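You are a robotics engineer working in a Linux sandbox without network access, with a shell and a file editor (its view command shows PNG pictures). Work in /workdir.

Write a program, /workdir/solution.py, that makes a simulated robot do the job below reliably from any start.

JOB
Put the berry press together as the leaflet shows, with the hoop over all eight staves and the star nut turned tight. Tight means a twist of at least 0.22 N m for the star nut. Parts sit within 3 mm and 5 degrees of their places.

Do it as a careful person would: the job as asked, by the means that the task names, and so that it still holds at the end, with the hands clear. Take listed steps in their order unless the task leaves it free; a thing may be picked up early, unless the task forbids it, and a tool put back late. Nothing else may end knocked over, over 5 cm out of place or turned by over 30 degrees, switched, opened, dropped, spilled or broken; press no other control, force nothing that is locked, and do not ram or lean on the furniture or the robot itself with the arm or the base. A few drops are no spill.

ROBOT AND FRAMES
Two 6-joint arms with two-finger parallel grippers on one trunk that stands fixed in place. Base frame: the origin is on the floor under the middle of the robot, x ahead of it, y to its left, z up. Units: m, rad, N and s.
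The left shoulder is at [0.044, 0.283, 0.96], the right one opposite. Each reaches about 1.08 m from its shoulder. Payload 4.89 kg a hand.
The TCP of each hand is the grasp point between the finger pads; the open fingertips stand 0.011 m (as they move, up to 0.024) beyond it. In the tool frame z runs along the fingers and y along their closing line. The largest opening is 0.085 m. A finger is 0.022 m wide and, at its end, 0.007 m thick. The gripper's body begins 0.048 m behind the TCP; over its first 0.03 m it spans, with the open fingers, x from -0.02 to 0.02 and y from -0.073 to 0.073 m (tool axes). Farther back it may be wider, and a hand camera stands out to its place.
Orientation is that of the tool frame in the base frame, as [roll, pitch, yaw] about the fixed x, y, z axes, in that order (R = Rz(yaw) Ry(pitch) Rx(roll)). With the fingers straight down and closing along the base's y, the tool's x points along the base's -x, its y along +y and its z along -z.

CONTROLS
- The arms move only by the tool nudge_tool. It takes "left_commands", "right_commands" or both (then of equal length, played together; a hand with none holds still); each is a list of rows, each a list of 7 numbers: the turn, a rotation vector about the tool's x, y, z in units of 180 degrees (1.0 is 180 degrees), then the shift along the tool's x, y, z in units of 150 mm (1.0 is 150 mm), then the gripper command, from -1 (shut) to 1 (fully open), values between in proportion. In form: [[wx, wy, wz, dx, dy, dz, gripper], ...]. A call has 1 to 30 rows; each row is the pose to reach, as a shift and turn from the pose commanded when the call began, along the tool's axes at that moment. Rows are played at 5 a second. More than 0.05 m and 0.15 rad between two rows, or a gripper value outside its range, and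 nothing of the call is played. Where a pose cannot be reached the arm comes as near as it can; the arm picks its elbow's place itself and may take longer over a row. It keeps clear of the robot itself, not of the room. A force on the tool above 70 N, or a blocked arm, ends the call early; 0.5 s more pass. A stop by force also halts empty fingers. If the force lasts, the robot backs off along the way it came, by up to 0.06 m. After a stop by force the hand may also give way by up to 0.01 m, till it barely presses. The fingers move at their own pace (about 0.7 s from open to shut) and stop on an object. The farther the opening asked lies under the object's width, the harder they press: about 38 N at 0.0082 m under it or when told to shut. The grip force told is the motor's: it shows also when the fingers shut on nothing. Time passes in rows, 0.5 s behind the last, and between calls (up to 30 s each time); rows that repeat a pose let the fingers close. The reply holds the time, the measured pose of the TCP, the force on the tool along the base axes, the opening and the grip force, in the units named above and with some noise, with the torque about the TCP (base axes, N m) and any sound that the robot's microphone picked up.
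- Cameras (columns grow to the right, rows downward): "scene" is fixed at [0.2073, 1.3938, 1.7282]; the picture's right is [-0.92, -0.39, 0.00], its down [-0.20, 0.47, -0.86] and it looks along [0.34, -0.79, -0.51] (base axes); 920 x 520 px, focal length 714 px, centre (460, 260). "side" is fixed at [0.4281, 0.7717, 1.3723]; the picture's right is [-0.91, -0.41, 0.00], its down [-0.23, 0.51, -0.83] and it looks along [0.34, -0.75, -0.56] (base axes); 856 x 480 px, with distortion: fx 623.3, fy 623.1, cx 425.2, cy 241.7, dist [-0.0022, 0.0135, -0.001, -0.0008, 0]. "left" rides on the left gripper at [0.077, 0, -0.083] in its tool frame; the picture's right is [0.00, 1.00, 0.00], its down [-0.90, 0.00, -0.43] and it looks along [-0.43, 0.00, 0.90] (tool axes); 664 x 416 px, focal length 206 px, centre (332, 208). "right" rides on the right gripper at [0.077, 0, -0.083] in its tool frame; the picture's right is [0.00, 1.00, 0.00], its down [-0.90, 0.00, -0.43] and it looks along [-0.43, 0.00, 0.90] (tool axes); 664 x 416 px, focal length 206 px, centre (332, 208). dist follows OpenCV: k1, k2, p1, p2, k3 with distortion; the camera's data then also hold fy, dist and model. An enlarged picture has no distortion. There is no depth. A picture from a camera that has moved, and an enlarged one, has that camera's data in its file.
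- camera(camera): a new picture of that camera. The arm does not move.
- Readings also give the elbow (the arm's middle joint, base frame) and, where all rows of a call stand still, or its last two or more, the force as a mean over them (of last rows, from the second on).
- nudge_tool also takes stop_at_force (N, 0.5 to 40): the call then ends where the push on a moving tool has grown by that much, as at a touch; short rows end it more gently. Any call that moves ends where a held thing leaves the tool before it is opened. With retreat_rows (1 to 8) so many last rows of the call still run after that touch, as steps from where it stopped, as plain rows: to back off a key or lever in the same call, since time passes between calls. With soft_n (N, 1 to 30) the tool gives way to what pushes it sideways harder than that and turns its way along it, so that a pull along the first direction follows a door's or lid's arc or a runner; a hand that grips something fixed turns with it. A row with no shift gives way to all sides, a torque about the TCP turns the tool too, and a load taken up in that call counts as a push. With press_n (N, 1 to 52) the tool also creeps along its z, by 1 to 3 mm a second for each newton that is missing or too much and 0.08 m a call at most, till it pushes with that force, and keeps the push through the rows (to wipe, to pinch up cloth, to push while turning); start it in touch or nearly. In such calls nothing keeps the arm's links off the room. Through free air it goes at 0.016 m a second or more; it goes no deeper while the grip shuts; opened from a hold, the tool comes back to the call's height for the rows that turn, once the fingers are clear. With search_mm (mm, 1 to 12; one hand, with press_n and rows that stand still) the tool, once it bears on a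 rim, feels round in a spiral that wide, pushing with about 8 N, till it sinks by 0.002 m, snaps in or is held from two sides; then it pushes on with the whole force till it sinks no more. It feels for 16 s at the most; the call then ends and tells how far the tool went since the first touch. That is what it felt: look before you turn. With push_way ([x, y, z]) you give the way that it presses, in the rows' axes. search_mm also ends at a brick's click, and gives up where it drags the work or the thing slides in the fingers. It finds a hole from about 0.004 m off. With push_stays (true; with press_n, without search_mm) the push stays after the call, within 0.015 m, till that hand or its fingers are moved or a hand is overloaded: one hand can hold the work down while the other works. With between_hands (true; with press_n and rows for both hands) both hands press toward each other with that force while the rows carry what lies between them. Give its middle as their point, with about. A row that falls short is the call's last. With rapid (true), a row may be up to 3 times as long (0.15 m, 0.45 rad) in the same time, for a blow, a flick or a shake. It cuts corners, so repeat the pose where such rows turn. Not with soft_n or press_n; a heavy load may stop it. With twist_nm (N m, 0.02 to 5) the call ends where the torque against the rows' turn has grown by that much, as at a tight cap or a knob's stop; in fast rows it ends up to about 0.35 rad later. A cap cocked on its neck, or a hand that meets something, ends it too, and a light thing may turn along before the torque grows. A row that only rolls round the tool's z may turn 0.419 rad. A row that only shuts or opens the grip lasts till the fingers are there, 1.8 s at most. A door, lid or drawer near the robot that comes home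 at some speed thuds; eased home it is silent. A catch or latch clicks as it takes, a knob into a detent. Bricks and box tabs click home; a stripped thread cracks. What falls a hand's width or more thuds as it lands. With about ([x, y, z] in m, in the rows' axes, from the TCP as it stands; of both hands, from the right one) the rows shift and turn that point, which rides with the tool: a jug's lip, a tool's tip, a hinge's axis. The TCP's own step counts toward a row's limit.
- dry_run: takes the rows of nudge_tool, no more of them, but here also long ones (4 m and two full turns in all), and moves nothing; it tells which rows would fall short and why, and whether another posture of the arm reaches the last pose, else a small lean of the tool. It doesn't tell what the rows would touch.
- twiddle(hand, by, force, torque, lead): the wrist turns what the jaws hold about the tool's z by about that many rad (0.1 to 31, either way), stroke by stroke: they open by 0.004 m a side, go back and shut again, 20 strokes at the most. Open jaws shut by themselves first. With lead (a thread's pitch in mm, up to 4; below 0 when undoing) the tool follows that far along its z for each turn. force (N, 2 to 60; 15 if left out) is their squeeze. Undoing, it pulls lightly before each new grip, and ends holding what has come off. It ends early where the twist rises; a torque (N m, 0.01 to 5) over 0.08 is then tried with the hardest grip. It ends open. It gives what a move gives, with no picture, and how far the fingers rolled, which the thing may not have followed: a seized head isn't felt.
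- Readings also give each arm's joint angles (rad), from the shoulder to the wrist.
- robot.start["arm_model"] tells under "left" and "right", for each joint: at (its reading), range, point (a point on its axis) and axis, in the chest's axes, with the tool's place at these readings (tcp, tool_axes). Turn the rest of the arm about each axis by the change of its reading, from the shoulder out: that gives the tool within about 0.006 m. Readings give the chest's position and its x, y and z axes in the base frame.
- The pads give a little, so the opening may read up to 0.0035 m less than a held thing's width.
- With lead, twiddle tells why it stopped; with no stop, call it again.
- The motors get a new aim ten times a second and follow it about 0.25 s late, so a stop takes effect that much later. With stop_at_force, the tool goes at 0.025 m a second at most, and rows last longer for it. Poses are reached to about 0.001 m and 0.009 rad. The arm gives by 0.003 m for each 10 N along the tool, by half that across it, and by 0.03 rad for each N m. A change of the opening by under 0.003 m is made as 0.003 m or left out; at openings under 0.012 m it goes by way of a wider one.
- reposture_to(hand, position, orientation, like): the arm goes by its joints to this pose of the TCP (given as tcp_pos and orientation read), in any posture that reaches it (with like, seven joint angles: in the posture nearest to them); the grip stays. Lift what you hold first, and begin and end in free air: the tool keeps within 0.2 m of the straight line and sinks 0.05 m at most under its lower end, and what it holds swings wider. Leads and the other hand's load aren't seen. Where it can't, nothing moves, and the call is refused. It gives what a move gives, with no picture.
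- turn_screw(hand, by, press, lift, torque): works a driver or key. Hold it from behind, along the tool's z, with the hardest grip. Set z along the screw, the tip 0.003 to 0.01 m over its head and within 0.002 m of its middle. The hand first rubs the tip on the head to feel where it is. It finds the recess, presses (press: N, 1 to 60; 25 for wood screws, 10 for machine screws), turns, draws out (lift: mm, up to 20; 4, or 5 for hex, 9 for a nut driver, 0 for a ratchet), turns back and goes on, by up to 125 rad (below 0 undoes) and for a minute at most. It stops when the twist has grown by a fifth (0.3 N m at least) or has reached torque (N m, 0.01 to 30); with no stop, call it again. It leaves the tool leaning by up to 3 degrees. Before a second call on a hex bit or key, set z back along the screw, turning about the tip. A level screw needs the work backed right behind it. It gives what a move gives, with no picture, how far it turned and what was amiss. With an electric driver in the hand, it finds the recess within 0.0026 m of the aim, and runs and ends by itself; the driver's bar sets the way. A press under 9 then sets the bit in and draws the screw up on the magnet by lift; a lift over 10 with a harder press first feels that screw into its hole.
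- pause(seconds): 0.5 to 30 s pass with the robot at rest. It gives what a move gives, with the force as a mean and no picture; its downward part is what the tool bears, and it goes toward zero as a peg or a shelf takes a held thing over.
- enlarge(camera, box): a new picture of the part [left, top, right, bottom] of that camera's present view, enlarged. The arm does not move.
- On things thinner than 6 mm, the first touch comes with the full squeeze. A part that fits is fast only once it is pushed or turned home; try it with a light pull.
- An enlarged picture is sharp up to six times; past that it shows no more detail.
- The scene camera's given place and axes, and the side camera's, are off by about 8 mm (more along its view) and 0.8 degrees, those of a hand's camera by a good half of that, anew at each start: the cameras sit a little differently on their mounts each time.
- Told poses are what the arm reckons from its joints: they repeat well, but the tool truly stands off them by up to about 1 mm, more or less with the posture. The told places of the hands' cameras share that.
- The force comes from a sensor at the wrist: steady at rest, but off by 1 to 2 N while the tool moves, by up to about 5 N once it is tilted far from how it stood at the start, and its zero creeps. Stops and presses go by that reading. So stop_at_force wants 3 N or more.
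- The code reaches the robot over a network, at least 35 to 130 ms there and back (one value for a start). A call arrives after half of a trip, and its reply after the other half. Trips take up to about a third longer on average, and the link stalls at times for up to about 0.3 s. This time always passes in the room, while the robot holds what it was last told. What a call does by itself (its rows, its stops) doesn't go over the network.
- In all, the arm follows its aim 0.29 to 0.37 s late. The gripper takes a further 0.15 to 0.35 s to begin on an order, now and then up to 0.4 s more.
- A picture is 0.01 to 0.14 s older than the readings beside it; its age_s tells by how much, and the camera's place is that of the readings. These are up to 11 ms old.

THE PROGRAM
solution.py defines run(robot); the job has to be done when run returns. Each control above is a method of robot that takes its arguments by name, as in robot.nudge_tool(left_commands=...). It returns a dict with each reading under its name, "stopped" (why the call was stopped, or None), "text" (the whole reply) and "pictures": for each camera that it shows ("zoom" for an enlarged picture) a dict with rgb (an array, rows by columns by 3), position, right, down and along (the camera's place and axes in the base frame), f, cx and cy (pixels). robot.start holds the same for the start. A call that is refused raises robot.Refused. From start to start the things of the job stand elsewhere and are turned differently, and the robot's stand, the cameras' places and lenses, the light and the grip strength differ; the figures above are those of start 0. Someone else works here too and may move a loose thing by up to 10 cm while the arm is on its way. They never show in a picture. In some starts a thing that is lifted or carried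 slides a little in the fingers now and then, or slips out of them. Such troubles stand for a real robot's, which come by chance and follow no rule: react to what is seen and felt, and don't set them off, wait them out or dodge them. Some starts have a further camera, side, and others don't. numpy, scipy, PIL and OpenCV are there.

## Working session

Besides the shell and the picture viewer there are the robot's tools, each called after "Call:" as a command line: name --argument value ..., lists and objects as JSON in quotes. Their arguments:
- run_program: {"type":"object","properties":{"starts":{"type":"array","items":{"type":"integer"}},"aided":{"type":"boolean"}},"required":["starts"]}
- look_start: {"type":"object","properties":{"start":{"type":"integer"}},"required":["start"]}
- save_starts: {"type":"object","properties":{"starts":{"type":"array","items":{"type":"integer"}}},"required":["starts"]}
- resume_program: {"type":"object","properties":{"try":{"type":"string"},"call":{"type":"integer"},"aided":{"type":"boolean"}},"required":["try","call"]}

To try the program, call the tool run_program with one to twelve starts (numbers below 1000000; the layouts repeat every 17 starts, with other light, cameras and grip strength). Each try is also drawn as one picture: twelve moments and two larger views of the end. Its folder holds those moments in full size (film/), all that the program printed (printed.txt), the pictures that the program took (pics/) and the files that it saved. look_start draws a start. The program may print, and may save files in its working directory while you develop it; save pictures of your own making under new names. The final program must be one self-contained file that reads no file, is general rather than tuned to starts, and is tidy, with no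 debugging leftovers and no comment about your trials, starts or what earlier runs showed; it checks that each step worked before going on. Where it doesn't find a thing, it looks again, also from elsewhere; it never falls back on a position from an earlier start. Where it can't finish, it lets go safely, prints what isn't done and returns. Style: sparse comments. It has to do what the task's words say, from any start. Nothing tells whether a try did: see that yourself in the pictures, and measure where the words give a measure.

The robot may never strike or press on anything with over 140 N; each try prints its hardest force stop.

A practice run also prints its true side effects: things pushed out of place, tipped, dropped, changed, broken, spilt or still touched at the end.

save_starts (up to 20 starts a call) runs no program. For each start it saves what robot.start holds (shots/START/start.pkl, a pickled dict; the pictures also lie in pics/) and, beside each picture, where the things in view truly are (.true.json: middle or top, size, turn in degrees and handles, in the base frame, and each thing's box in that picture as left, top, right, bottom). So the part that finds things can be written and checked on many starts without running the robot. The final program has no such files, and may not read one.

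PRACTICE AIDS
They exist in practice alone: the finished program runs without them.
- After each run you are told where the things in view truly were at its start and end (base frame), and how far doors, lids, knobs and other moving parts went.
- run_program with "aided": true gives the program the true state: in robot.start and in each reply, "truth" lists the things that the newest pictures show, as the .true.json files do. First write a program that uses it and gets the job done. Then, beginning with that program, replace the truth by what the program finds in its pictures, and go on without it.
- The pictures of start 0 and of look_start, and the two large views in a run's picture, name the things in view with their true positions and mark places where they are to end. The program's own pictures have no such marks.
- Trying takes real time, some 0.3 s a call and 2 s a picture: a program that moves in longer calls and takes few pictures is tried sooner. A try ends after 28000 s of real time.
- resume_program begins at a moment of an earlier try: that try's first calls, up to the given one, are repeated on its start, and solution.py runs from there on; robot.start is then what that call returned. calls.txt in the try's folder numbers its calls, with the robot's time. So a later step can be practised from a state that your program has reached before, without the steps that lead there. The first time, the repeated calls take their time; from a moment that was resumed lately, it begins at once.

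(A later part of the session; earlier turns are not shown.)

View /tmp/a.png

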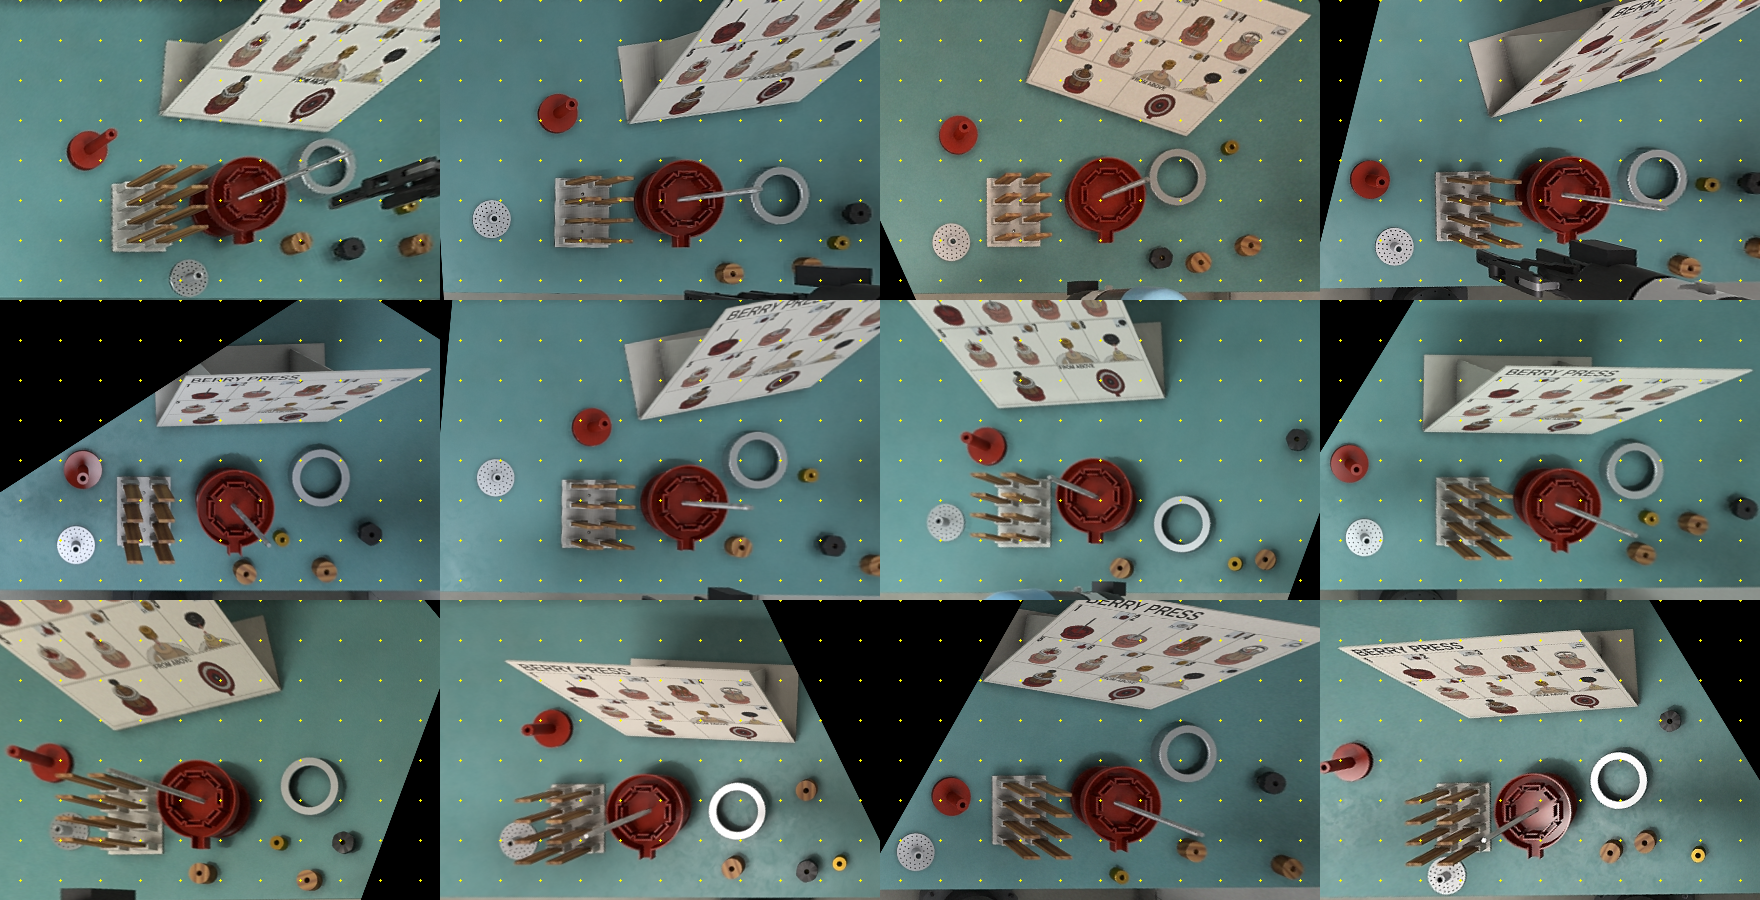

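```bash
cd /workdir; ls; cat mk.sh; cat src/1_geo.py src/2_hand.py
```

```text
fit0.py
kin.py
lay.py
lib0.py
mk.sh
mont.py
pics
runs
shots
solution.py
src
start0
t1.py
#!/bin/bash
cd /workdir; cat src/[0-9]*.py "$@" > solution.py; python3 -c "import ast;ast.parse(open('solution.py').read())"
"""Assemble the berry press in the leaflet's order.

The hand cameras find the parts by colour and size, and measure them by fitting
edge models. The hands lean, so that the spindle passes beside the gripper and
every part can be carried down to its seat.
"""
import itertools
from collections import namedtuple

import cv2
import numpy as np
from scipy.spatial.transform import Rotation

MM = 1e-3
DEG = np.pi / 180
UP = np.array([0.0, 0.0, 1.0])
DOWN_AXES = np.diag([-1.0, 1.0, -1.0])
OPEN = 0.085


class Trouble(Exception):
    """A step could not be done."""


# ------------------------------------------------------------------ geometry

def turn(vector):
    return Rotation.from_rotvec(vector).as_matrix()


def rotvec(matrix):
    return Rotation.from_matrix(matrix).as_rotvec()


def wrap(angle, period=2 * np.pi):
    return (angle + period / 2) % period - period / 2


def heading(angle):
    return np.array([np.cos(angle), np.sin(angle), 0.0])


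def norm(vector):
    return float(np.linalg.norm(vector))


class Frame:
    """A rigid pose: origin p and axes R."""

    def __init__(self, p, R=np.eye(3)):
        self.p, self.R = np.array(p, float), np.array(R, float)

    def __mul__(self, other):
        return Frame(self.out(other.p), self.R @ other.R)

    def inverse(self):
        return Frame(-self.p @ self.R, self.R.T)

    def out(self, points):
        return np.asarray(points) @ self.R.T + self.p

    def into(self, points):
        return (np.asarray(points) - self.p) @ self.R

    def moved(self, shift):
        return Frame(self.p + shift, self.R)

    def turned(self, vector, about):
        R = turn(vector)
        return Frame(about + R @ (self.p - about), R @ self.R)

    @property
    def yaw(self):
        return float(np.arctan2(self.R[1, 0], self.R[0, 0]))

    @property
    def tilt(self):
        return float(np.arccos(np.clip(self.R[2, 2], -1, 1)))


def upright(p, yaw=0.0):
    return Frame(p, turn(UP * yaw))


def tool_axes(yaw, lean, roll=0.0):
    """Fingers down, then leant to point towards yaw, with the camera on the low side."""
    angles = np.stack(np.broadcast_arrays(yaw, -np.asarray(lean), roll), -1)
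    return Rotation.from_euler('ZYX', angles).as_matrix() @ DOWN_AXES


# ------------------------------------------------------------------ the gripper

CAMERA = Frame([0.077, 0, -0.083], Rotation.from_matrix(
    [[0, -0.9023, -0.4311], [1, 0, 0], [0, -0.4311, 0.9023]]).as_matrix())


def fingertip(width):
    """How far the fingertips stand beyond the TCP at this opening."""
    return np.sqrt(0.057 ** 2 - (width / 2 - 0.006) ** 2) - 0.0332


def pinch(point, yaw, lean, width):
    """The tool pose that has the point between the pads, 10 mm from their tips."""
    R = tool_axes(yaw, lean)
    return Frame(point - R[:, 2] * (fingertip(width) - 0.010), R)


def gripper_boxes(width):
    """Boxes (low corner, high corner) that hide things from the hand's own camera."""
    y, z = width / 2, fingertip(width)
    half = [([-0.012, y - 0.0005, z - 0.04], [0.012, y + 0.0085, z + 0.001]),
            ([-0.009, y, z - 0.04], [0.009, y + 0.016, z - 0.005]),
            ([-0.02, y - 0.002, z - 0.065], [0.02, y + 0.04, z - 0.033]),
            ([-0.021, 0, -0.11], [0.021, 0.078, z - 0.06])]
    mirror = [([a[0], -b[1], a[2]], [b[0], -a[1], b[2]]) for a, b in half]
    return np.array(half + mirror)


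def gripper_balls(width):
    """Balls (x, y, z, radius) that make up the hand, in the tool frame."""
    y, z = width / 2, fingertip(width)
    balls = [(0, 0, d, 0.042) for d in (-0.125, -0.16, -0.2)]
    balls += [(0, 0, -0.2422, 0.06), (0.08, 0, -0.1, 0.022), (0.055, 0, -0.115, 0.012),
              (-0.045, 0, -0.097, 0.018), (-0.045, 0, -0.117, 0.018), (0, 0, -0.07, 0.022)]
    for side in (-1, 1):
        for x in (-0.005, 0.005):
            balls += [(x, side * (y + 0.006), z - d, 0.007) for d in (0.006, 0.017, 0.028)]
        elbow = np.array([0, side * (y + 0.024), z - 0.053])
        knuckle = np.array([0, side * 0.06, -0.078])
        balls += [(*(elbow + (knuckle - elbow) * t), 0.016) for t in (0, 0.5, 1)]
        balls += [(0, side * (y + 0.008), z - 0.048, 0.018), (0, side * 0.028, -0.075, 0.022)]
    return np.array(balls)


# ------------------------------------------------------------------ obstacles

Block = namedtuple('Block', 'x y top radius half_x half_y yaw', defaults=(0.0, 0.0, 0.0))


def clearance(balls, blocks):
    """The least gap between balls (..., n, 4) and upright blocks with round corners."""
    gap = np.full(balls.shape[:-1], 1.0)
    for b in blocks:
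        dx, dy = balls[..., 0] - b.x, balls[..., 1] - b.y
        c, s = np.cos(b.yaw), np.sin(b.yaw)
        flat = np.hypot(np.maximum(abs(c * dx + s * dy) - b.half_x, 0),
                        np.maximum(abs(c * dy - s * dx) - b.half_y, 0)) - b.radius
        gap = np.minimum(gap, np.hypot(np.maximum(flat, 0), np.maximum(balls[..., 2] - b.top, 0)))
    return (gap - balls[..., 3]).min(-1)


# ------------------------------------------------------------------ the arms

class Hand:
    """One arm. A waypoint is (x, y, z, yaw, lean, roll), see tool_axes."""

    REACH = 0.8172

    def __init__(self, robot, name):
        self.robot, self.name = robot, name
        self.side = 1 if name == 'left' else -1
        start = robot.start
        self.base = np.add(start['chest position'], start['arm_model'][name]['point'][0])
        self.mount = CAMERA
        self.load = np.zeros((0, 4))
        self.read(start)
        self.aim, self.opening = self.tool, min(self.width, OPEN)
        self.dice = np.random.default_rng(0)

    def read(self, reply):
        value = lambda key: np.array(reply[f'{self.name}_{key}'], float)
        self.tool = Frame(value('tcp_pos'), Rotation.from_euler('xyz', value('orientation')).as_matrix())
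        self.force, self.torque = value('force'), value('ft_torque')
        self.width, self.squeeze = float(value('grip_width')), float(value('gripper_force'))
        self.stopped, self.reply = reply['stopped'], reply

    def bearing(self, point):
        """The way in which the arm points when it reaches for the point."""
        d = np.asarray(point)[:2] - self.base[:2]
        return float(np.arctan2(d[1], d[0]) + self.side * np.arcsin(min(0.134 / norm(d), 1)))

    def waypoint(self, frame):
        yaw, pitch, roll = Rotation.from_matrix(frame.R @ DOWN_AXES).as_euler('ZYX')
        way = self.bearing(frame.out([0, 0, -0.2422]))
        return np.r_[frame.p, way + wrap(yaw - way), -pitch, roll]

    def posture(self, points):
        """For waypoints: spare reach (below 0 if out of bounds), tool axes, balls of the arm."""
        R = tool_axes(*points[:, 3:].T)
        wrist = points[:, :3] - 0.2422 * R[:, :, 2] - self.base
        far = np.maximum(np.hypot(wrist[:, 0], wrist[:, 1]), 0.135)
        way = np.arctan2(wrist[:, 1], wrist[:, 0]) + self.side * np.arcsin(0.134 / far)
        ahead = np.c_[np.cos(way), np.sin(way), 0 * way]
        across = np.cross(UP, ahead)
        link = np.cross(R[:, :, 2], across)
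        bend = np.linalg.norm(link, axis=1)
        link /= bend[:, None]
        joint = wrist - 0.0997 * link
        out, up = (joint * ahead).sum(1), joint[:, 2]
        span = np.hypot(out, up)
        spin = np.arctan2((link * R[:, :, 1]).sum(1), -(link * R[:, :, 0]).sum(1))
        within = ((abs(spin) < 168 * DEG) & (abs(points[:, 3] - way + spin) < np.pi)
                  & (bend > 0.4) & (out > 0.2) & (span > 0.26))
        rise = np.arctan2(up, out) + np.arccos(np.clip((span ** 2 + 0.0268) / (0.85 * span), -1, 1))
        elbow = 0.425 * (np.cos(rise)[:, None] * ahead + np.sin(rise)[:, None] * UP)
        end = joint + self.side * 0.134 * across
        centres = [wrist, joint, (joint + end) / 2, end] + [end + (elbow - end) * t for t in (0.2, 0.4, 0.6)]
        balls = np.stack(centres, 1) + self.base
        balls = np.concatenate([balls, np.full(balls.shape[:2] + (1,), 0.062)], 2)
        return np.where(within, self.REACH - span, -1.0), R, balls

    def room(self, points, blocks, width=None, load=None):
        """For waypoints: spare reach and the gap to the blocks."""
        spare, R, arm = self.posture(points)
        own = np.vstack([gripper_balls(max(self.width, self.opening) if width is None else width),
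                         self.load if load is None else load])
        centres = np.einsum('nij,kj->nki', R, own[:, :3]) + points[:, None, :3]
        balls = np.concatenate([centres, np.broadcast_to(own[:, 3:], centres.shape[:2] + (1,))], 2)
        return spare, clearance(np.concatenate([balls, arm], 1), blocks)

    def leeway(self, frames, blocks=(), width=None, load=None):
        """The least spare reach and gap on the straight ways through these poses."""
        points = np.array([self.waypoint(f) for f in frames])
        points[:, 3] = np.unwrap(points[:, 3])
        spare, gap = self.room(np.vstack([points[:1], subdivide(points, 0.01, 0.1)]), blocks, width, load)
        return spare.min(), gap.min()

    def route(self, goal, blocks):
        """Waypoints to the goal that stay in reach and clear of the blocks, or None."""
        a, b = self.waypoint(self.aim), self.waypoint(goal)
        spare, gap = self.room(np.array([a, b]), blocks)
        if spare[1] < 0.002:
            return None
        least_spare, least_gap = min(0.004, spare.min() - 1e-4), np.minimum(gap - 0.001, 0.015)

        def detours():
            yield []
            for lift in (0.0, 0.02, 0.05, 0.1, 0.17):
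                top = max(a[2], b[2]) + lift
                yield [np.r_[a[:2], top, a[3:]], np.r_[b[:2], top, b[3:]]]
            for k in range(400):
                spread = 0.05 + 0.25 * k / 400
                vias = []
                for t in np.sort(self.dice.uniform(-0.3, 1.3, 1 + k % 3).clip(0, 1)):
                    via = a + (b - a) * t
                    via[3] = a[3] + (b[3] - a[3]) * np.clip(t + self.dice.normal(0, 0.3), 0, 1)
                    via[:3] += spread * (self.dice.normal(0, 0.35, 3) + UP * self.dice.uniform()
                                         - heading(self.bearing(via)) * self.dice.uniform(0, 0.7))
                    vias.append(via)
                yield vias

        for vias in detours():
            path = np.array([a, *vias, b])
            points = subdivide(path, 0.008, 0.06)
            if self.posture(points)[0].min() < least_spare:
                continue
            gap = self.room(points, blocks)[1]
            away = [np.linalg.norm(points[:, :3] - end[:3], axis=1) * 0.2 for end in (a, b)]
            if (gap >= np.minimum(0.015, np.minimum(least_gap[0] + away[0], least_gap[1] + away[1]))).all():
                return path[1:]
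        return None

    def send(self, frames, **options):
        rows = [[*(rotvec(self.aim.R.T @ f.R) / np.pi).tolist(), *(self.aim.into(f.p) / 0.15).tolist(),
                 2 * float(self.opening) / OPEN - 1] for f in frames]
        self.read(self.robot.nudge_tool(**{self.name + '_commands': rows}, **options))
        astray = (norm(self.tool.p - frames[-1].p) > 0.006
                  or norm(rotvec(self.tool.R.T @ frames[-1].R)) > 0.06)
        self.aim = self.tool if self.stopped or astray or 'press_n' in options else frames[-1]
        return not (self.stopped or astray)

    def follow(self, path, step=0.04, swing=0.12, **options):
        """Go through the waypoints; False if the arm stopped on the way."""
        points = subdivide(np.vstack([self.waypoint(self.aim), path]), step, swing)
        frames = [Frame(q[:3], tool_axes(*q[3:])) for q in points]
        frames.append(frames[-1])
        calls = np.array_split(np.arange(len(frames)), -(-len(frames) // min(30, int(2.9 / swing))))
        return all(self.send([frames[k] for k in rows], **options) for rows in calls)

    def line(self, goal, step=0.02, **options):
        return self.follow([self.waypoint(goal)], step, **options)

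    def shift(self, vector, step=0.02, **options):
        return self.line(self.aim.moved(vector), step, **options)

    def jaws(self, opening):
        self.opening = min(opening, OPEN)
        self.send([self.aim] * 5)

    def rest(self, seconds=0.6):
        """Take steady readings."""
        self.read(self.robot.pause(seconds=seconds))

    def look(self, around=None):
        """A picture; enlarged to the given points, if there are any."""
        if around is None:
            return View(self.robot.camera(camera=self.name)['pictures'][self.name], self)
        wide = self.robot.start['pictures'][self.name]
        q = (self.tool * self.mount).into(around)
        uv = q[:, :2] / np.maximum(q[:, 2:], 0.02) * wide['f'] + [wide['cx'], wide['cy']]
        size = np.array(wide['rgb'].shape[1::-1])
        low, high = uv.min(0).clip(0, size), uv.max(0).clip(0, size)
        half = size * np.clip(((high - low + 16) / size).max(), 0.2, 0.95) / 2
        middle = ((low + high) / 2).clip(half, size - half)
        box = [int(v) for v in np.r_[middle - half, middle + half]]
        return View(self.robot.enlarge(camera=self.name, box=box)['pictures']['zoom'], self)


def subdivide(points, step, swing):
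    out = []
        count = max(1, int(np.ceil(max(norm(b[:3] - a[:3]) / step, abs(b[3:] - a[3:]).sum() / swing))))
        out += [a + (b - a) * (k + 1) / count for k in range(count)]
    return np.array(out or points)
```

```bash
cd /workdir; cat src/3_vision.py src/4_parts.py; cat mont.py
```

```text
# ------------------------------------------------------------------ vision

# An edge sample is a row: point, tangent, inward direction, kind of contrast.
BRIGHTER, REDDER, ANY = 0, 1, 2
CONTRAST = np.array([[1, 1, 1], [2, -1, -1], [0, 0, 0]], np.float32)


def segment(a, b, inward, contrast, count):
    a, b = np.array(a, float), np.array(b, float)
    t = (np.arange(count)[:, None] + 1) / (count + 1)
    return np.c_[a + (b - a) * t, np.tile(np.r_[(b - a) / norm(b - a), inward, contrast], (count, 1))]


def circle(radius, z, inward, contrast, count=60, first=0.0, last=2 * np.pi):
    angle = np.linspace(first, last, count, endpoint=False)
    c, s, o = np.cos(angle), np.sin(angle), np.zeros(count)
    return np.c_[radius * c, radius * s, o + z, -s, c, o, inward * c, inward * s, o, o + contrast]


def placed(edges, frame):
    return np.c_[frame.out(edges[:, :3]), edges[:, 3:6] @ frame.R.T, edges[:, 6:9] @ frame.R.T, edges[:, 9]]


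def corners(centre, half):
    return np.asarray(centre) + np.array(list(itertools.product((-1, 1), repeat=3))) * half


class View:
    """A picture of a hand's camera, with the pose of the hand that took it."""

    def __init__(self, picture, hand):
        self.hand, self.tool, self.width = hand, hand.tool, hand.width
        self.f, self.centre = picture['f'], np.array([picture['cx'], picture['cy']])
        self.rgb = cv2.GaussianBlur(picture['rgb'].astype(np.float32), (0, 0), 0.7)
        self.size = np.array(self.rgb.shape[1::-1])
        self.classes = None

    @property
    def camera(self):
        return self.tool * self.hand.mount

    def pixels(self, points, camera=None):
        q = (camera or self.camera).into(points)
        return q[..., :2] / np.maximum(q[..., 2:], 1e-3) * self.f + self.centre

    def sample(self, image, uv, outside=cv2.BORDER_REPLICATE):
        uv = (uv - 0.5).clip(-9, 9999).astype(np.float32)
        return cv2.remap(image, uv[..., 0], uv[..., 1], cv2.INTER_LINEAR, borderMode=outside)

    def shows(self, points):
        """Which points are in the picture and not behind the fingers."""
        uv = self.pixels(points)
        eye = self.hand.mount.p
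        ray = self.tool.into(points) - eye
        hits = (gripper_boxes(self.width)[:, :, None] - eye) / np.where(abs(ray) < 1e-9, 1e-9, ray)
        enter, leave = hits.min(1).max(2), hits.max(1).min(2)
        hidden = ((enter < leave) & (enter < 1) & (leave > 0)).any(0)
        return (uv > 3).all(1) & (uv < self.size - 3).all(1) & ~hidden

    def colour(self, name):
        """A mask of the pixels of this colour, judged against the table's teal."""
        if self.classes is None:
            log = np.log(self.rgb + 4)
            a, b, light = log[..., 0] - log[..., 1], log[..., 2] - log[..., 1], log[..., 1]
            teal = (a < -0.19) & (abs(b) < 0.25) & (light > 3.7)
            if teal.mean() > 0.03:
                self.hand.teal = [float(np.median(c[teal])) for c in (a, b, light)]
            a, b, light = (c - t for c, t in zip((a, b, light), self.hand.teal))
            hue, chroma = np.arctan2(b, a - 0.33) / DEG, np.hypot(a - 0.33, b)
            self.classes = {
                'table': (abs(a) < 0.16) & (abs(b) < 0.13),
                'red': (chroma > 0.2) & (hue > -28) & (hue < 25),
                'wood': (chroma > 0.17) & (hue > -64) & (hue <= -28),
                'brass': (chroma > 0.3) & (hue > -125) & (hue <= -64),
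                'pale': (chroma < 0.16) & (light > -0.3),
                'black': (chroma < 0.17) & (light <= -0.3)}
        return self.classes[name].astype(np.float32)

    def share(self, name, points):
        """How much of what shows at these points has this colour."""
        points = points[self.shows(points)]
        if len(points) < 3:
            return np.nan
        return float(self.sample(self.colour(name), self.pixels(points)[None]).mean())

    def edges_near(self, edges, reach):
        """For edge samples: the nearest strong edge, its normal, and a weight."""
        uv = self.pixels(edges[:, :3])
        along = self.pixels(edges[:, :3] + 1e-4 * edges[:, 3:6]) - uv
        along /= np.linalg.norm(along, axis=1)[:, None] + 1e-9
        normal = along[:, ::-1] * [-1, 1]
        normal[((self.pixels(edges[:, :3] + 1e-4 * edges[:, 6:9]) - uv) * normal).sum(1) < 0] *= -1
        steps = np.arange(-reach - 1.5, reach + 1.51, 0.5)
        profile = sum(self.sample(self.rgb, (uv + k * along)[:, None] + steps[:, None] * normal[:, None])
                      for k in (-2, -1, 0, 1, 2)) / 5
        slope, steps = profile[:, 2:] - profile[:, :-2], steps[1:-1]
        kind = edges[:, 9].astype(int)
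        edge = np.where((kind == ANY)[:, None], 1.7 * np.linalg.norm(slope, axis=2),
                        (slope * CONTRAST[kind][:, None]).sum(2))
        inner = edge[:, 1:-1]
        peak = (inner >= edge[:, :-2]) & (inner > edge[:, 2:]) & (inner > 5)
        score = peak * np.sqrt(inner.clip(0)) * np.exp(-0.5 * (steps[1:-1] / reach) ** 2)
        row, best = np.arange(len(edges)), score.argmax(1) + 1
        a, b, c = (edge[row, best + k] for k in (-1, 0, 1))
        offset = steps[best] + (0.25 * (a - c) / np.minimum(a - 2 * b + c, -1e-6)).clip(-0.5, 0.5)
        return uv + offset[:, None] * normal, normal, peak.any(1) * (b / 15).clip(0, 1)


def fit(views, model, frame, doubt, reaches=(3, 2, 1.2, 0.7, 0.5), calibrate=False):
    """Fit model(eye in the thing's frame) -> edges to the views.

    doubt is the prior spread of the shifts and turns along the thing's own axes,
    reaches (mm) how far edges are sought in each round. With calibrate, the camera's
    mount is fitted too. Returns the pose and the share of edges that agree with it.
    """
    hand, first = views[0].hand, frame
    spread = np.r_[doubt, [0.005] * 3 + [0.012] * 3 if calibrate else np.zeros(6)]
    free = np.flatnonzero(spread)
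    x = np.zeros(12)
    x[6:] = np.r_[CAMERA.into(hand.mount.p), rotvec(CAMERA.R.T @ hand.mount.R)]

    def poses(x):
        return first * Frame(x[:3], turn(x[3:6])), CAMERA * Frame(x[6:9], turn(x[9:]))

    for reach in reaches:
        matches = []
        for view in views:
            edges = model(frame.into(view.camera.p))
            edges = edges[view.shows(frame.out(edges[:, :3]))]
            if len(edges) >= 12:
                scale = view.f * MM / np.median(view.camera.into(frame.out(edges[:, :3]))[:, 2])
                found = view.edges_near(placed(edges, frame), max(reach * scale, 2))
                matches.append((view, edges[:, :3], scale, *found))
        if not matches:
            return frame, 0.0

        def misses(x):
            pose, mount = poses(x)
            return np.concatenate([((view.pixels(pose.out(points), view.tool * mount) - uv) * normal).sum(1) / scale
                                   for view, points, scale, uv, normal, _ in matches])

        strength = np.concatenate([m[5] for m in matches])
        for _ in range(5):
            miss = misses(x)
            slopes = np.array([(misses(x + 1e-5 * np.eye(12)[k]) - miss) / 1e-5 for k in free]).T
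            weight = strength / (1 + (miss / (reach / 3)) ** 2) / 0.5 ** 2
            x[free] -= np.linalg.solve(slopes.T @ (slopes * weight[:, None]) + np.diag(spread[free] ** -2),
                                       slopes.T @ (weight * miss) + x[free] / spread[free] ** 2)
        frame, mount = poses(x)
        if calibrate:
            hand.mount = mount
    return frame, float(np.mean((abs(misses(x)) < 0.5) & (strength > 0)))


class Chart:
    """A view laid out on level planes, to look for shapes of known size."""

    def __init__(self, view, centre, half, cell=0.002):
        self.view, self.cell = view, cell
        steps = [c + np.arange(-half, half, cell) for c in centre[:2]]
        self.x, self.y = np.meshgrid(*steps, indexing='ij')
        rows, columns = np.mgrid[0:view.size[1]:4, 0:view.size[0]:4]
        rays = np.stack([(columns - view.centre[0]) / view.f, (rows - view.centre[1]) / view.f,
                         np.ones(rows.shape)], -1)
        free = view.shows(view.camera.out(0.2 * rays.reshape(-1, 3))).reshape(rows.shape)
        self.free = cv2.erode(cv2.resize(free.astype(np.float32), tuple(view.size.tolist())), np.ones((3, 3)))

    def layer(self, colour, z):
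        """The colour's mask (or, for None, what the view shows) on the plane at this height."""
        points = np.stack([self.x, self.y, np.full(self.x.shape, z)], -1)
        mask = self.free if colour is None else self.free * self.view.colour(colour)
        steep = np.hypot(self.x - self.view.camera.p[0], self.y - self.view.camera.p[1]) < 2.2 * (
            self.view.camera.p[2] - z)
        return steep * self.view.sample(mask, self.view.pixels(points), cv2.BORDER_CONSTANT)

    def offsets(self, size):
        steps = np.arange(-int(size / self.cell) - 1, int(size / self.cell) + 2) * self.cell
        return np.meshgrid(steps, steps, indexing='ij')

    def mean(self, layer, shape):
        return cv2.filter2D(layer, -1, (shape / shape.sum()).astype(np.float32), borderType=cv2.BORDER_CONSTANT)

    def ring(self, layer, inner, outer):
        radius = np.hypot(*self.offsets(outer))
        return self.mean(layer, (radius >= inner) & (radius <= outer))

    def peaks(self, score, least, apart, most=4):
        found, score = [], cv2.GaussianBlur(score, (0, 0), 0.8)
        while len(found) < most and score.max() > least:
            at = np.unravel_index(score.argmax(), score.shape)
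            near = np.hypot(self.x - self.x[at], self.y - self.y[at]) < apart
            top = near & (score > score[at] - 0.02)
            found.append((float(score[at]), self.x[top].mean(), self.y[top].mean()))
            score[near] = 0
        return found


# ------------------------------------------------------------------ the parts

PAN_FLOOR, SOCKET_TOP, SPINDLE_TOP = 0.040, 0.058, 0.198
SOCKET_RADIUS = 0.0559
STAVE = np.array([0.008, 0.036, 0.090])
RACK_FLOOR, RACK_TOP = 0.005, 0.023


def pan_edges():
    """The rim and the tops of the socket walls. The spout points along -x."""
    z = SOCKET_TOP
    socket = [segment([0.0641, -0.021, z], [0.0641, 0.021, z], [-1, 0, 0], BRIGHTER, 10),
              segment([0.0601, -0.018, z], [0.0601, 0.018, z], [1, 0, 0], BRIGHTER, 10),
              segment([0.0516, -0.013, z], [0.0516, 0.013, z], [-1, 0, 0], BRIGHTER, 7),
              segment([0.0485, -0.013, z], [0.0485, 0.013, z], [1, 0, 0], BRIGHTER, 7)]
    for s in (-1, 1):
        socket += [segment([0.054, s * 0.02125, z], [0.064, s * 0.02125, z], [0, -s, 0], BRIGHTER, 3),
                   segment([0.051, s * 0.01815, z], [0.060, s * 0.01815, z], [0, s, 0], BRIGHTER, 3)]
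    sockets = [placed(np.vstack(socket), upright([0, 0, 0], k * np.pi / 4)) for k in range(8)]
    arc = (120, -165 * DEG, 165 * DEG)
    return np.vstack([circle(0.0895, 0.0542, -1, REDDER, *arc), circle(0.0864, 0.0542, 1, BRIGHTER, *arc), *sockets])


PAN_EDGES = pan_edges()


def stave_edges(eye):
    """The edges of a stave that show from this point. Its origin is the middle of its foot."""
    half, middle, edges = STAVE / 2, STAVE[2] / 2 * UP, []
    for k in range(3):
        i, j = (k + 1) % 3, (k + 2) % 3
        for a, b in itertools.product((-1, 1), repeat=2):
            if a * (eye - middle)[i] > half[i] or b * (eye - middle)[j] > half[j]:
                offset, along = np.zeros(3), np.eye(3)[k] * half[k]
                offset[[i, j]] = a * (half[i] - 0.00025), b * (half[j] - 0.00025)
                edges.append(segment(middle + offset - along, middle + offset + along, -offset, ANY, (7, 14, 24)[k]))
    return np.vstack(edges)


class Disc:
    """A kind of round part. Its origin is the middle of its underside.

    tiers: (radius, bottom, top) from below; face: (inner, outer, height) of its widest top face;
    hold: (distance from the axis, height, width) of the pinch.
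    """

    def __init__(self, name, colour, tiers, bore, face, hold, lean, count=1):
        self.name, self.colour, self.count = name, colour, count
        self.tiers, self.face = np.array(tiers) * MM, np.array(face) * MM
        self.bore, self.lean = bore * MM, lean * DEG
        self.offset, self.level, self.width = np.array(hold) * MM
        self.radius, self.height = self.tiers[:, 0].max(), self.tiers[-1, 2]

    def edges(self, eye):
        way = np.arctan2(eye[1], eye[0])
        edges = [circle(self.bore, self.height, 1, ANY, 30 if self.bore < 0.02 else 70)]
        for radius, bottom, top in self.tiers:
            edges.append(circle(radius - 0.0002, top, -1, ANY, 70 if radius > 0.016 else 36))
            if np.hypot(*eye[:2]) > 1.5 * radius and top - bottom > 0.005:
                tangent = np.arccos(radius / np.hypot(*eye[:2]))
                edges.append(circle(radius - 0.0002, bottom, -1, ANY, 16, way - 0.8 * tangent, way + 0.8 * tangent))
                for normal in (heading(way - tangent), heading(way + tangent)):
                    edges.append(segment(radius * normal + bottom * UP, radius * normal + top * UP, -normal, ANY,
                                         int((top - bottom) / 0.003)))
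        return np.vstack(edges)

    def outline(self, frame):
        return frame.out(np.vstack([circle(r + 0.004, z, 1, ANY, 12)[:, :3]
                                    for r, *levels in self.tiers for z in levels]))

    def blocks(self, frame):
        return [Block(*frame.p[:2], frame.p[2] + top, radius) for radius, _, top in self.tiers]

    def balls(self):
        balls = []
        for radius, bottom, top in self.tiers:
            size = max(min(top - bottom, radius) / 2, 0.003)
            for z in np.linspace(bottom + size, top - size, max(1, int((top - bottom) / size / 2))):
                rim = circle(radius - size, z, 1, ANY, 8 + int(radius / 0.004))[:, :3]
                balls += [(*p, size) for p in rim]
        return np.array(balls)

    def spots(self, chart, table):
        """Where the chart shows something like this part standing on the table."""
        inner, outer, z = self.face
        own, known = chart.layer(self.colour, table + z), chart.layer(None, table + z)
        face = chart.ring(own, inner, outer - 0.001)
        around = (outer + 0.002, outer + 0.022)
        bare = chart.ring(chart.layer('table', table + z), *around) / (chart.ring(known, *around) + 0.05)
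        score = (face - chart.ring(own, outer + 0.002, outer + 0.009)) * (bare / 0.4).clip(0, 1)
        if self.bore > 0.02:
            score *= 1 - chart.ring(own, 0, inner - 0.005)
        return [(s, np.array([x, y, table])) for s, x, y in chart.peaks(score, 0.4, 1.5 * outer)]


DRAIN = Disc('drain plate', 'pale', [(47, 0, 3), (11.3, 3, 21.5)], 6.5, (14, 47, 3), (0, 20, 22), 40)
HOOP = Disc('hoop', 'pale', [(69.3, 0, 20)], 50.3, (51, 69, 20), (59.2, 16.5, 20), 30)
PLATE = Disc('pressing plate', 'red', [(47, 0, 10), (14, 10, 62)], 6.5, (0, 47, 10), (0, 55, 28), 30)
BLOCK = Disc('oak block', 'wood', [(25, 0, 20)], 6.5, (8, 25, 20), (0, 16.5, 50), 30, count=2)
COLLAR = Disc('thrust collar', 'brass', [(17, 0, 16)], 6.5, (8, 17, 16), (0, 16, 34), 25)
NUT = Disc('star nut', 'black', [(12, 0, 12), (26, 12, 24)], 6.8, (8, 25, 24), (0, 21, 52), 25)
DISCS = (DRAIN, HOOP, PLATE, BLOCK, COLLAR, NUT)


def pan_spots(chart, table):
    red = chart.layer('red', table + 0.054)
    score = chart.ring(red, 0.02, 0.088) - chart.ring(red, 0.092, 0.105)
    return [(s, np.array([x, y, table])) for s, x, y in chart.peaks(score, 0.5, 0.15, 1)]


import sys
from PIL import Image
def mont(files,out,cols=2,scale=1.0):
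    ims=[Image.open(f).convert('RGB') if isinstance(f,str) else Image.fromarray(f) for f in files]
    w=int(max(i.width for i in ims)*scale);h=int(max(i.height for i in ims)*scale)
    rows=(len(ims)+cols-1)//cols
    M=Image.new('RGB',(w*cols,h*rows))
    for k,i in enumerate(ims):
        M.paste(i.resize((int(i.width*scale),int(i.height*scale)),Image.LANCZOS),((k%cols)*w,(k//cols)*h))
    M.save(out)
if __name__=='__main__':
    mont(sys.argv[4:],sys.argv[1],int(sys.argv[2]),float(sys.argv[3]))
```

View /workdir/start0/pics/000_side.png

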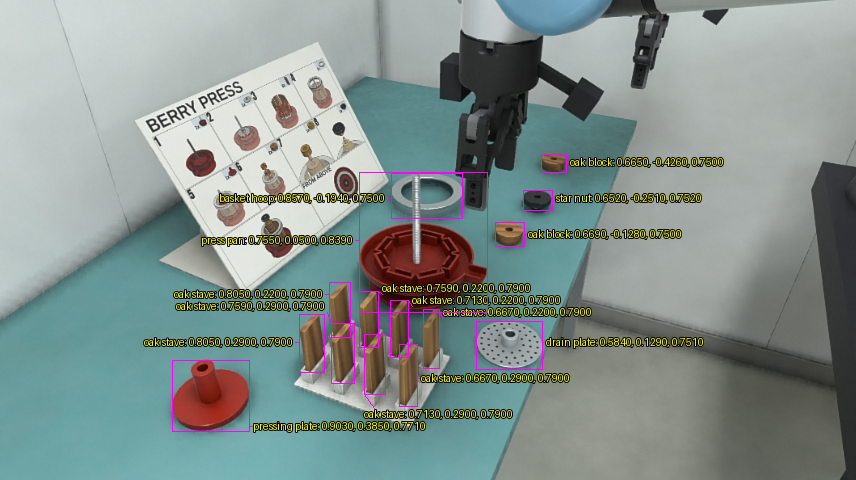

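```bash
cd /workdir; python3 mont.py /tmp/m.png 2 1.0 start0/pics/000_left.png start0/pics/000_right.png; cat lib0.py | head -80; python3 - <<'E'
import json
t=json.load(open('shots/0/pics/000_scene.true.json')) if __import__('os').path.exists('shots/0/pics/000_scene.true.json') else None
print(type(t))
E
ls shots/0 shots/0/pics; ls shots
```

```text
import numpy as np, time, pickle
from scipy.spatial.transform import Rotation as Rot
DOWN=np.diag([-1.,1.,-1.])
def tool(yaw=0.,lean=0.):
    return Rot.from_euler('z',yaw,degrees=True).as_matrix()@Rot.from_euler('y',-lean,degrees=True).as_matrix()@DOWN
class Bot:
    def __init__(s,robot):
        s.r=robot; s.last=robot.start; s.cmd={h:s.pose(h) for h in('left','right')}
        s.g={h:min(.085,s.last[h+'_grip_width']) for h in s.cmd}; s.log=[]
    def pose(s,h):
        return np.array(s.last[h+'_tcp_pos']),Rot.from_euler('xyz',s.last[h+'_orientation']).as_matrix()
    def move(s,h,p=None,R=None,g=None,step=.04,hold=1,v=True,**kw):
        p0,R0=s.cmd[h]
        p=p0 if p is None else np.array(p,float); R=R0 if R is None else R
        if g is not None: s.g[h]=g
        w=Rot.from_matrix(R0.T@R).as_rotvec(); d=R0.T@(p-p0)
        n=int(max(1,np.ceil(np.linalg.norm(d)/step),np.ceil(np.linalg.norm(w)/.13)))
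        if n+hold>30:
            s.move(h,(p0+p)/2,R0@Rot.from_rotvec(w/2).as_matrix(),step=step,hold=0,v=v); return s.move(h,p,R,step=step,hold=hold,v=v,**kw)
        rows=[[*(w*min(1,k/n)/np.pi),*(d*min(1,k/n)/.15),s.g[h]/.0425-1] for k in range(1,n+1+hold)]
        t=time.time()
        s.last=s.r.nudge_tool(**{h+'_commands':[[float(x) for x in r] for r in rows]},**kw)
        s.cmd[h]=(p,R)
        pm,Rm=s.pose(h)
        if s.last['stopped'] or np.linalg.norm(pm-p)>.004: s.cmd[h]=(pm,Rm)
        if v: print(h,'t',s.last['time'],'real %.1f'%(time.time()-t),'at',pm,'err',((pm-p)*1e3).round(1),np.degrees(Rot.from_matrix(Rm@R.T).as_rotvec()).round(2),'F',s.last[h+'_force'],'w',s.last[h+'_grip_width'],s.last[h+'_gripper_force'],s.last['stopped'],list(s.last.get('pictures',{})))
        return s.last
    def shot(s,cam,box=None,tag=''):
        r=s.r.camera(camera=cam) if box is None else s.r.enlarge(camera=cam,box=[int(b) for b in box])
        pic=dict(r['pictures'][cam if box is None else 'zoom']); pic['cam']=cam; pic['tag']=tag
        pic['poses']={h:s.pose(h) for h in s.cmd}; pic['w']={h:s.last[h+'_grip_width'] for h in s.cmd}
        s.log.append(pic); return pic
    def cam_pose(s,h):
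        p,R=s.pose(h)
        return p+R@[.077,0,-.083], R@np.array([[0,1,0],[-.9033,0,-.429],[-.429,0,.9033]]).T
    def zoom_at(s,h,P,rad,tag=''):
        c,A=s.cam_pose(h); q=A.T@(np.array(P)-c); u=332+206.3*q[0]/q[2]; v=208+206.3*q[1]/q[2]; r=206.3*rad/q[2]
        return s.shot(h,[max(0,u-r*1.6),max(0,v-r),min(664,u+r*1.6),min(416,v+r)],tag)
    def look_from(s,h,P,dist,yaw,lean,**kw):
        R=tool(yaw,lean); c=np.array(P)-dist*(R@[-.429,0,.9033]); return s.move(h,c-R@[.077,0,-.083],R,**kw)
    def save(s,name='log.pkl'):
        pickle.dump(s.log,open(name,'wb'))
def truth(st,name):
    return [np.array(t['centre']) for t in st['truth'] if t['name']==name]
<class 'dict'>
shots/0:
pics
start.pkl

shots/0/pics:
000_left.json
000_left.png
000_left.true.json
000_right.json
000_right.png
000_right.true.json
000_scene.json
000_scene.png
000_scene.true.json
000_side.json
000_side.png
000_side.true.json
0
1
10
1000
1001
1002
1003
11
12
123456
13
14
15
16
17
18
19
2
20
21
26
3
31337
34
4
424242
43
5
500001
5004
5005
6
7
77777
8
9
999999
```

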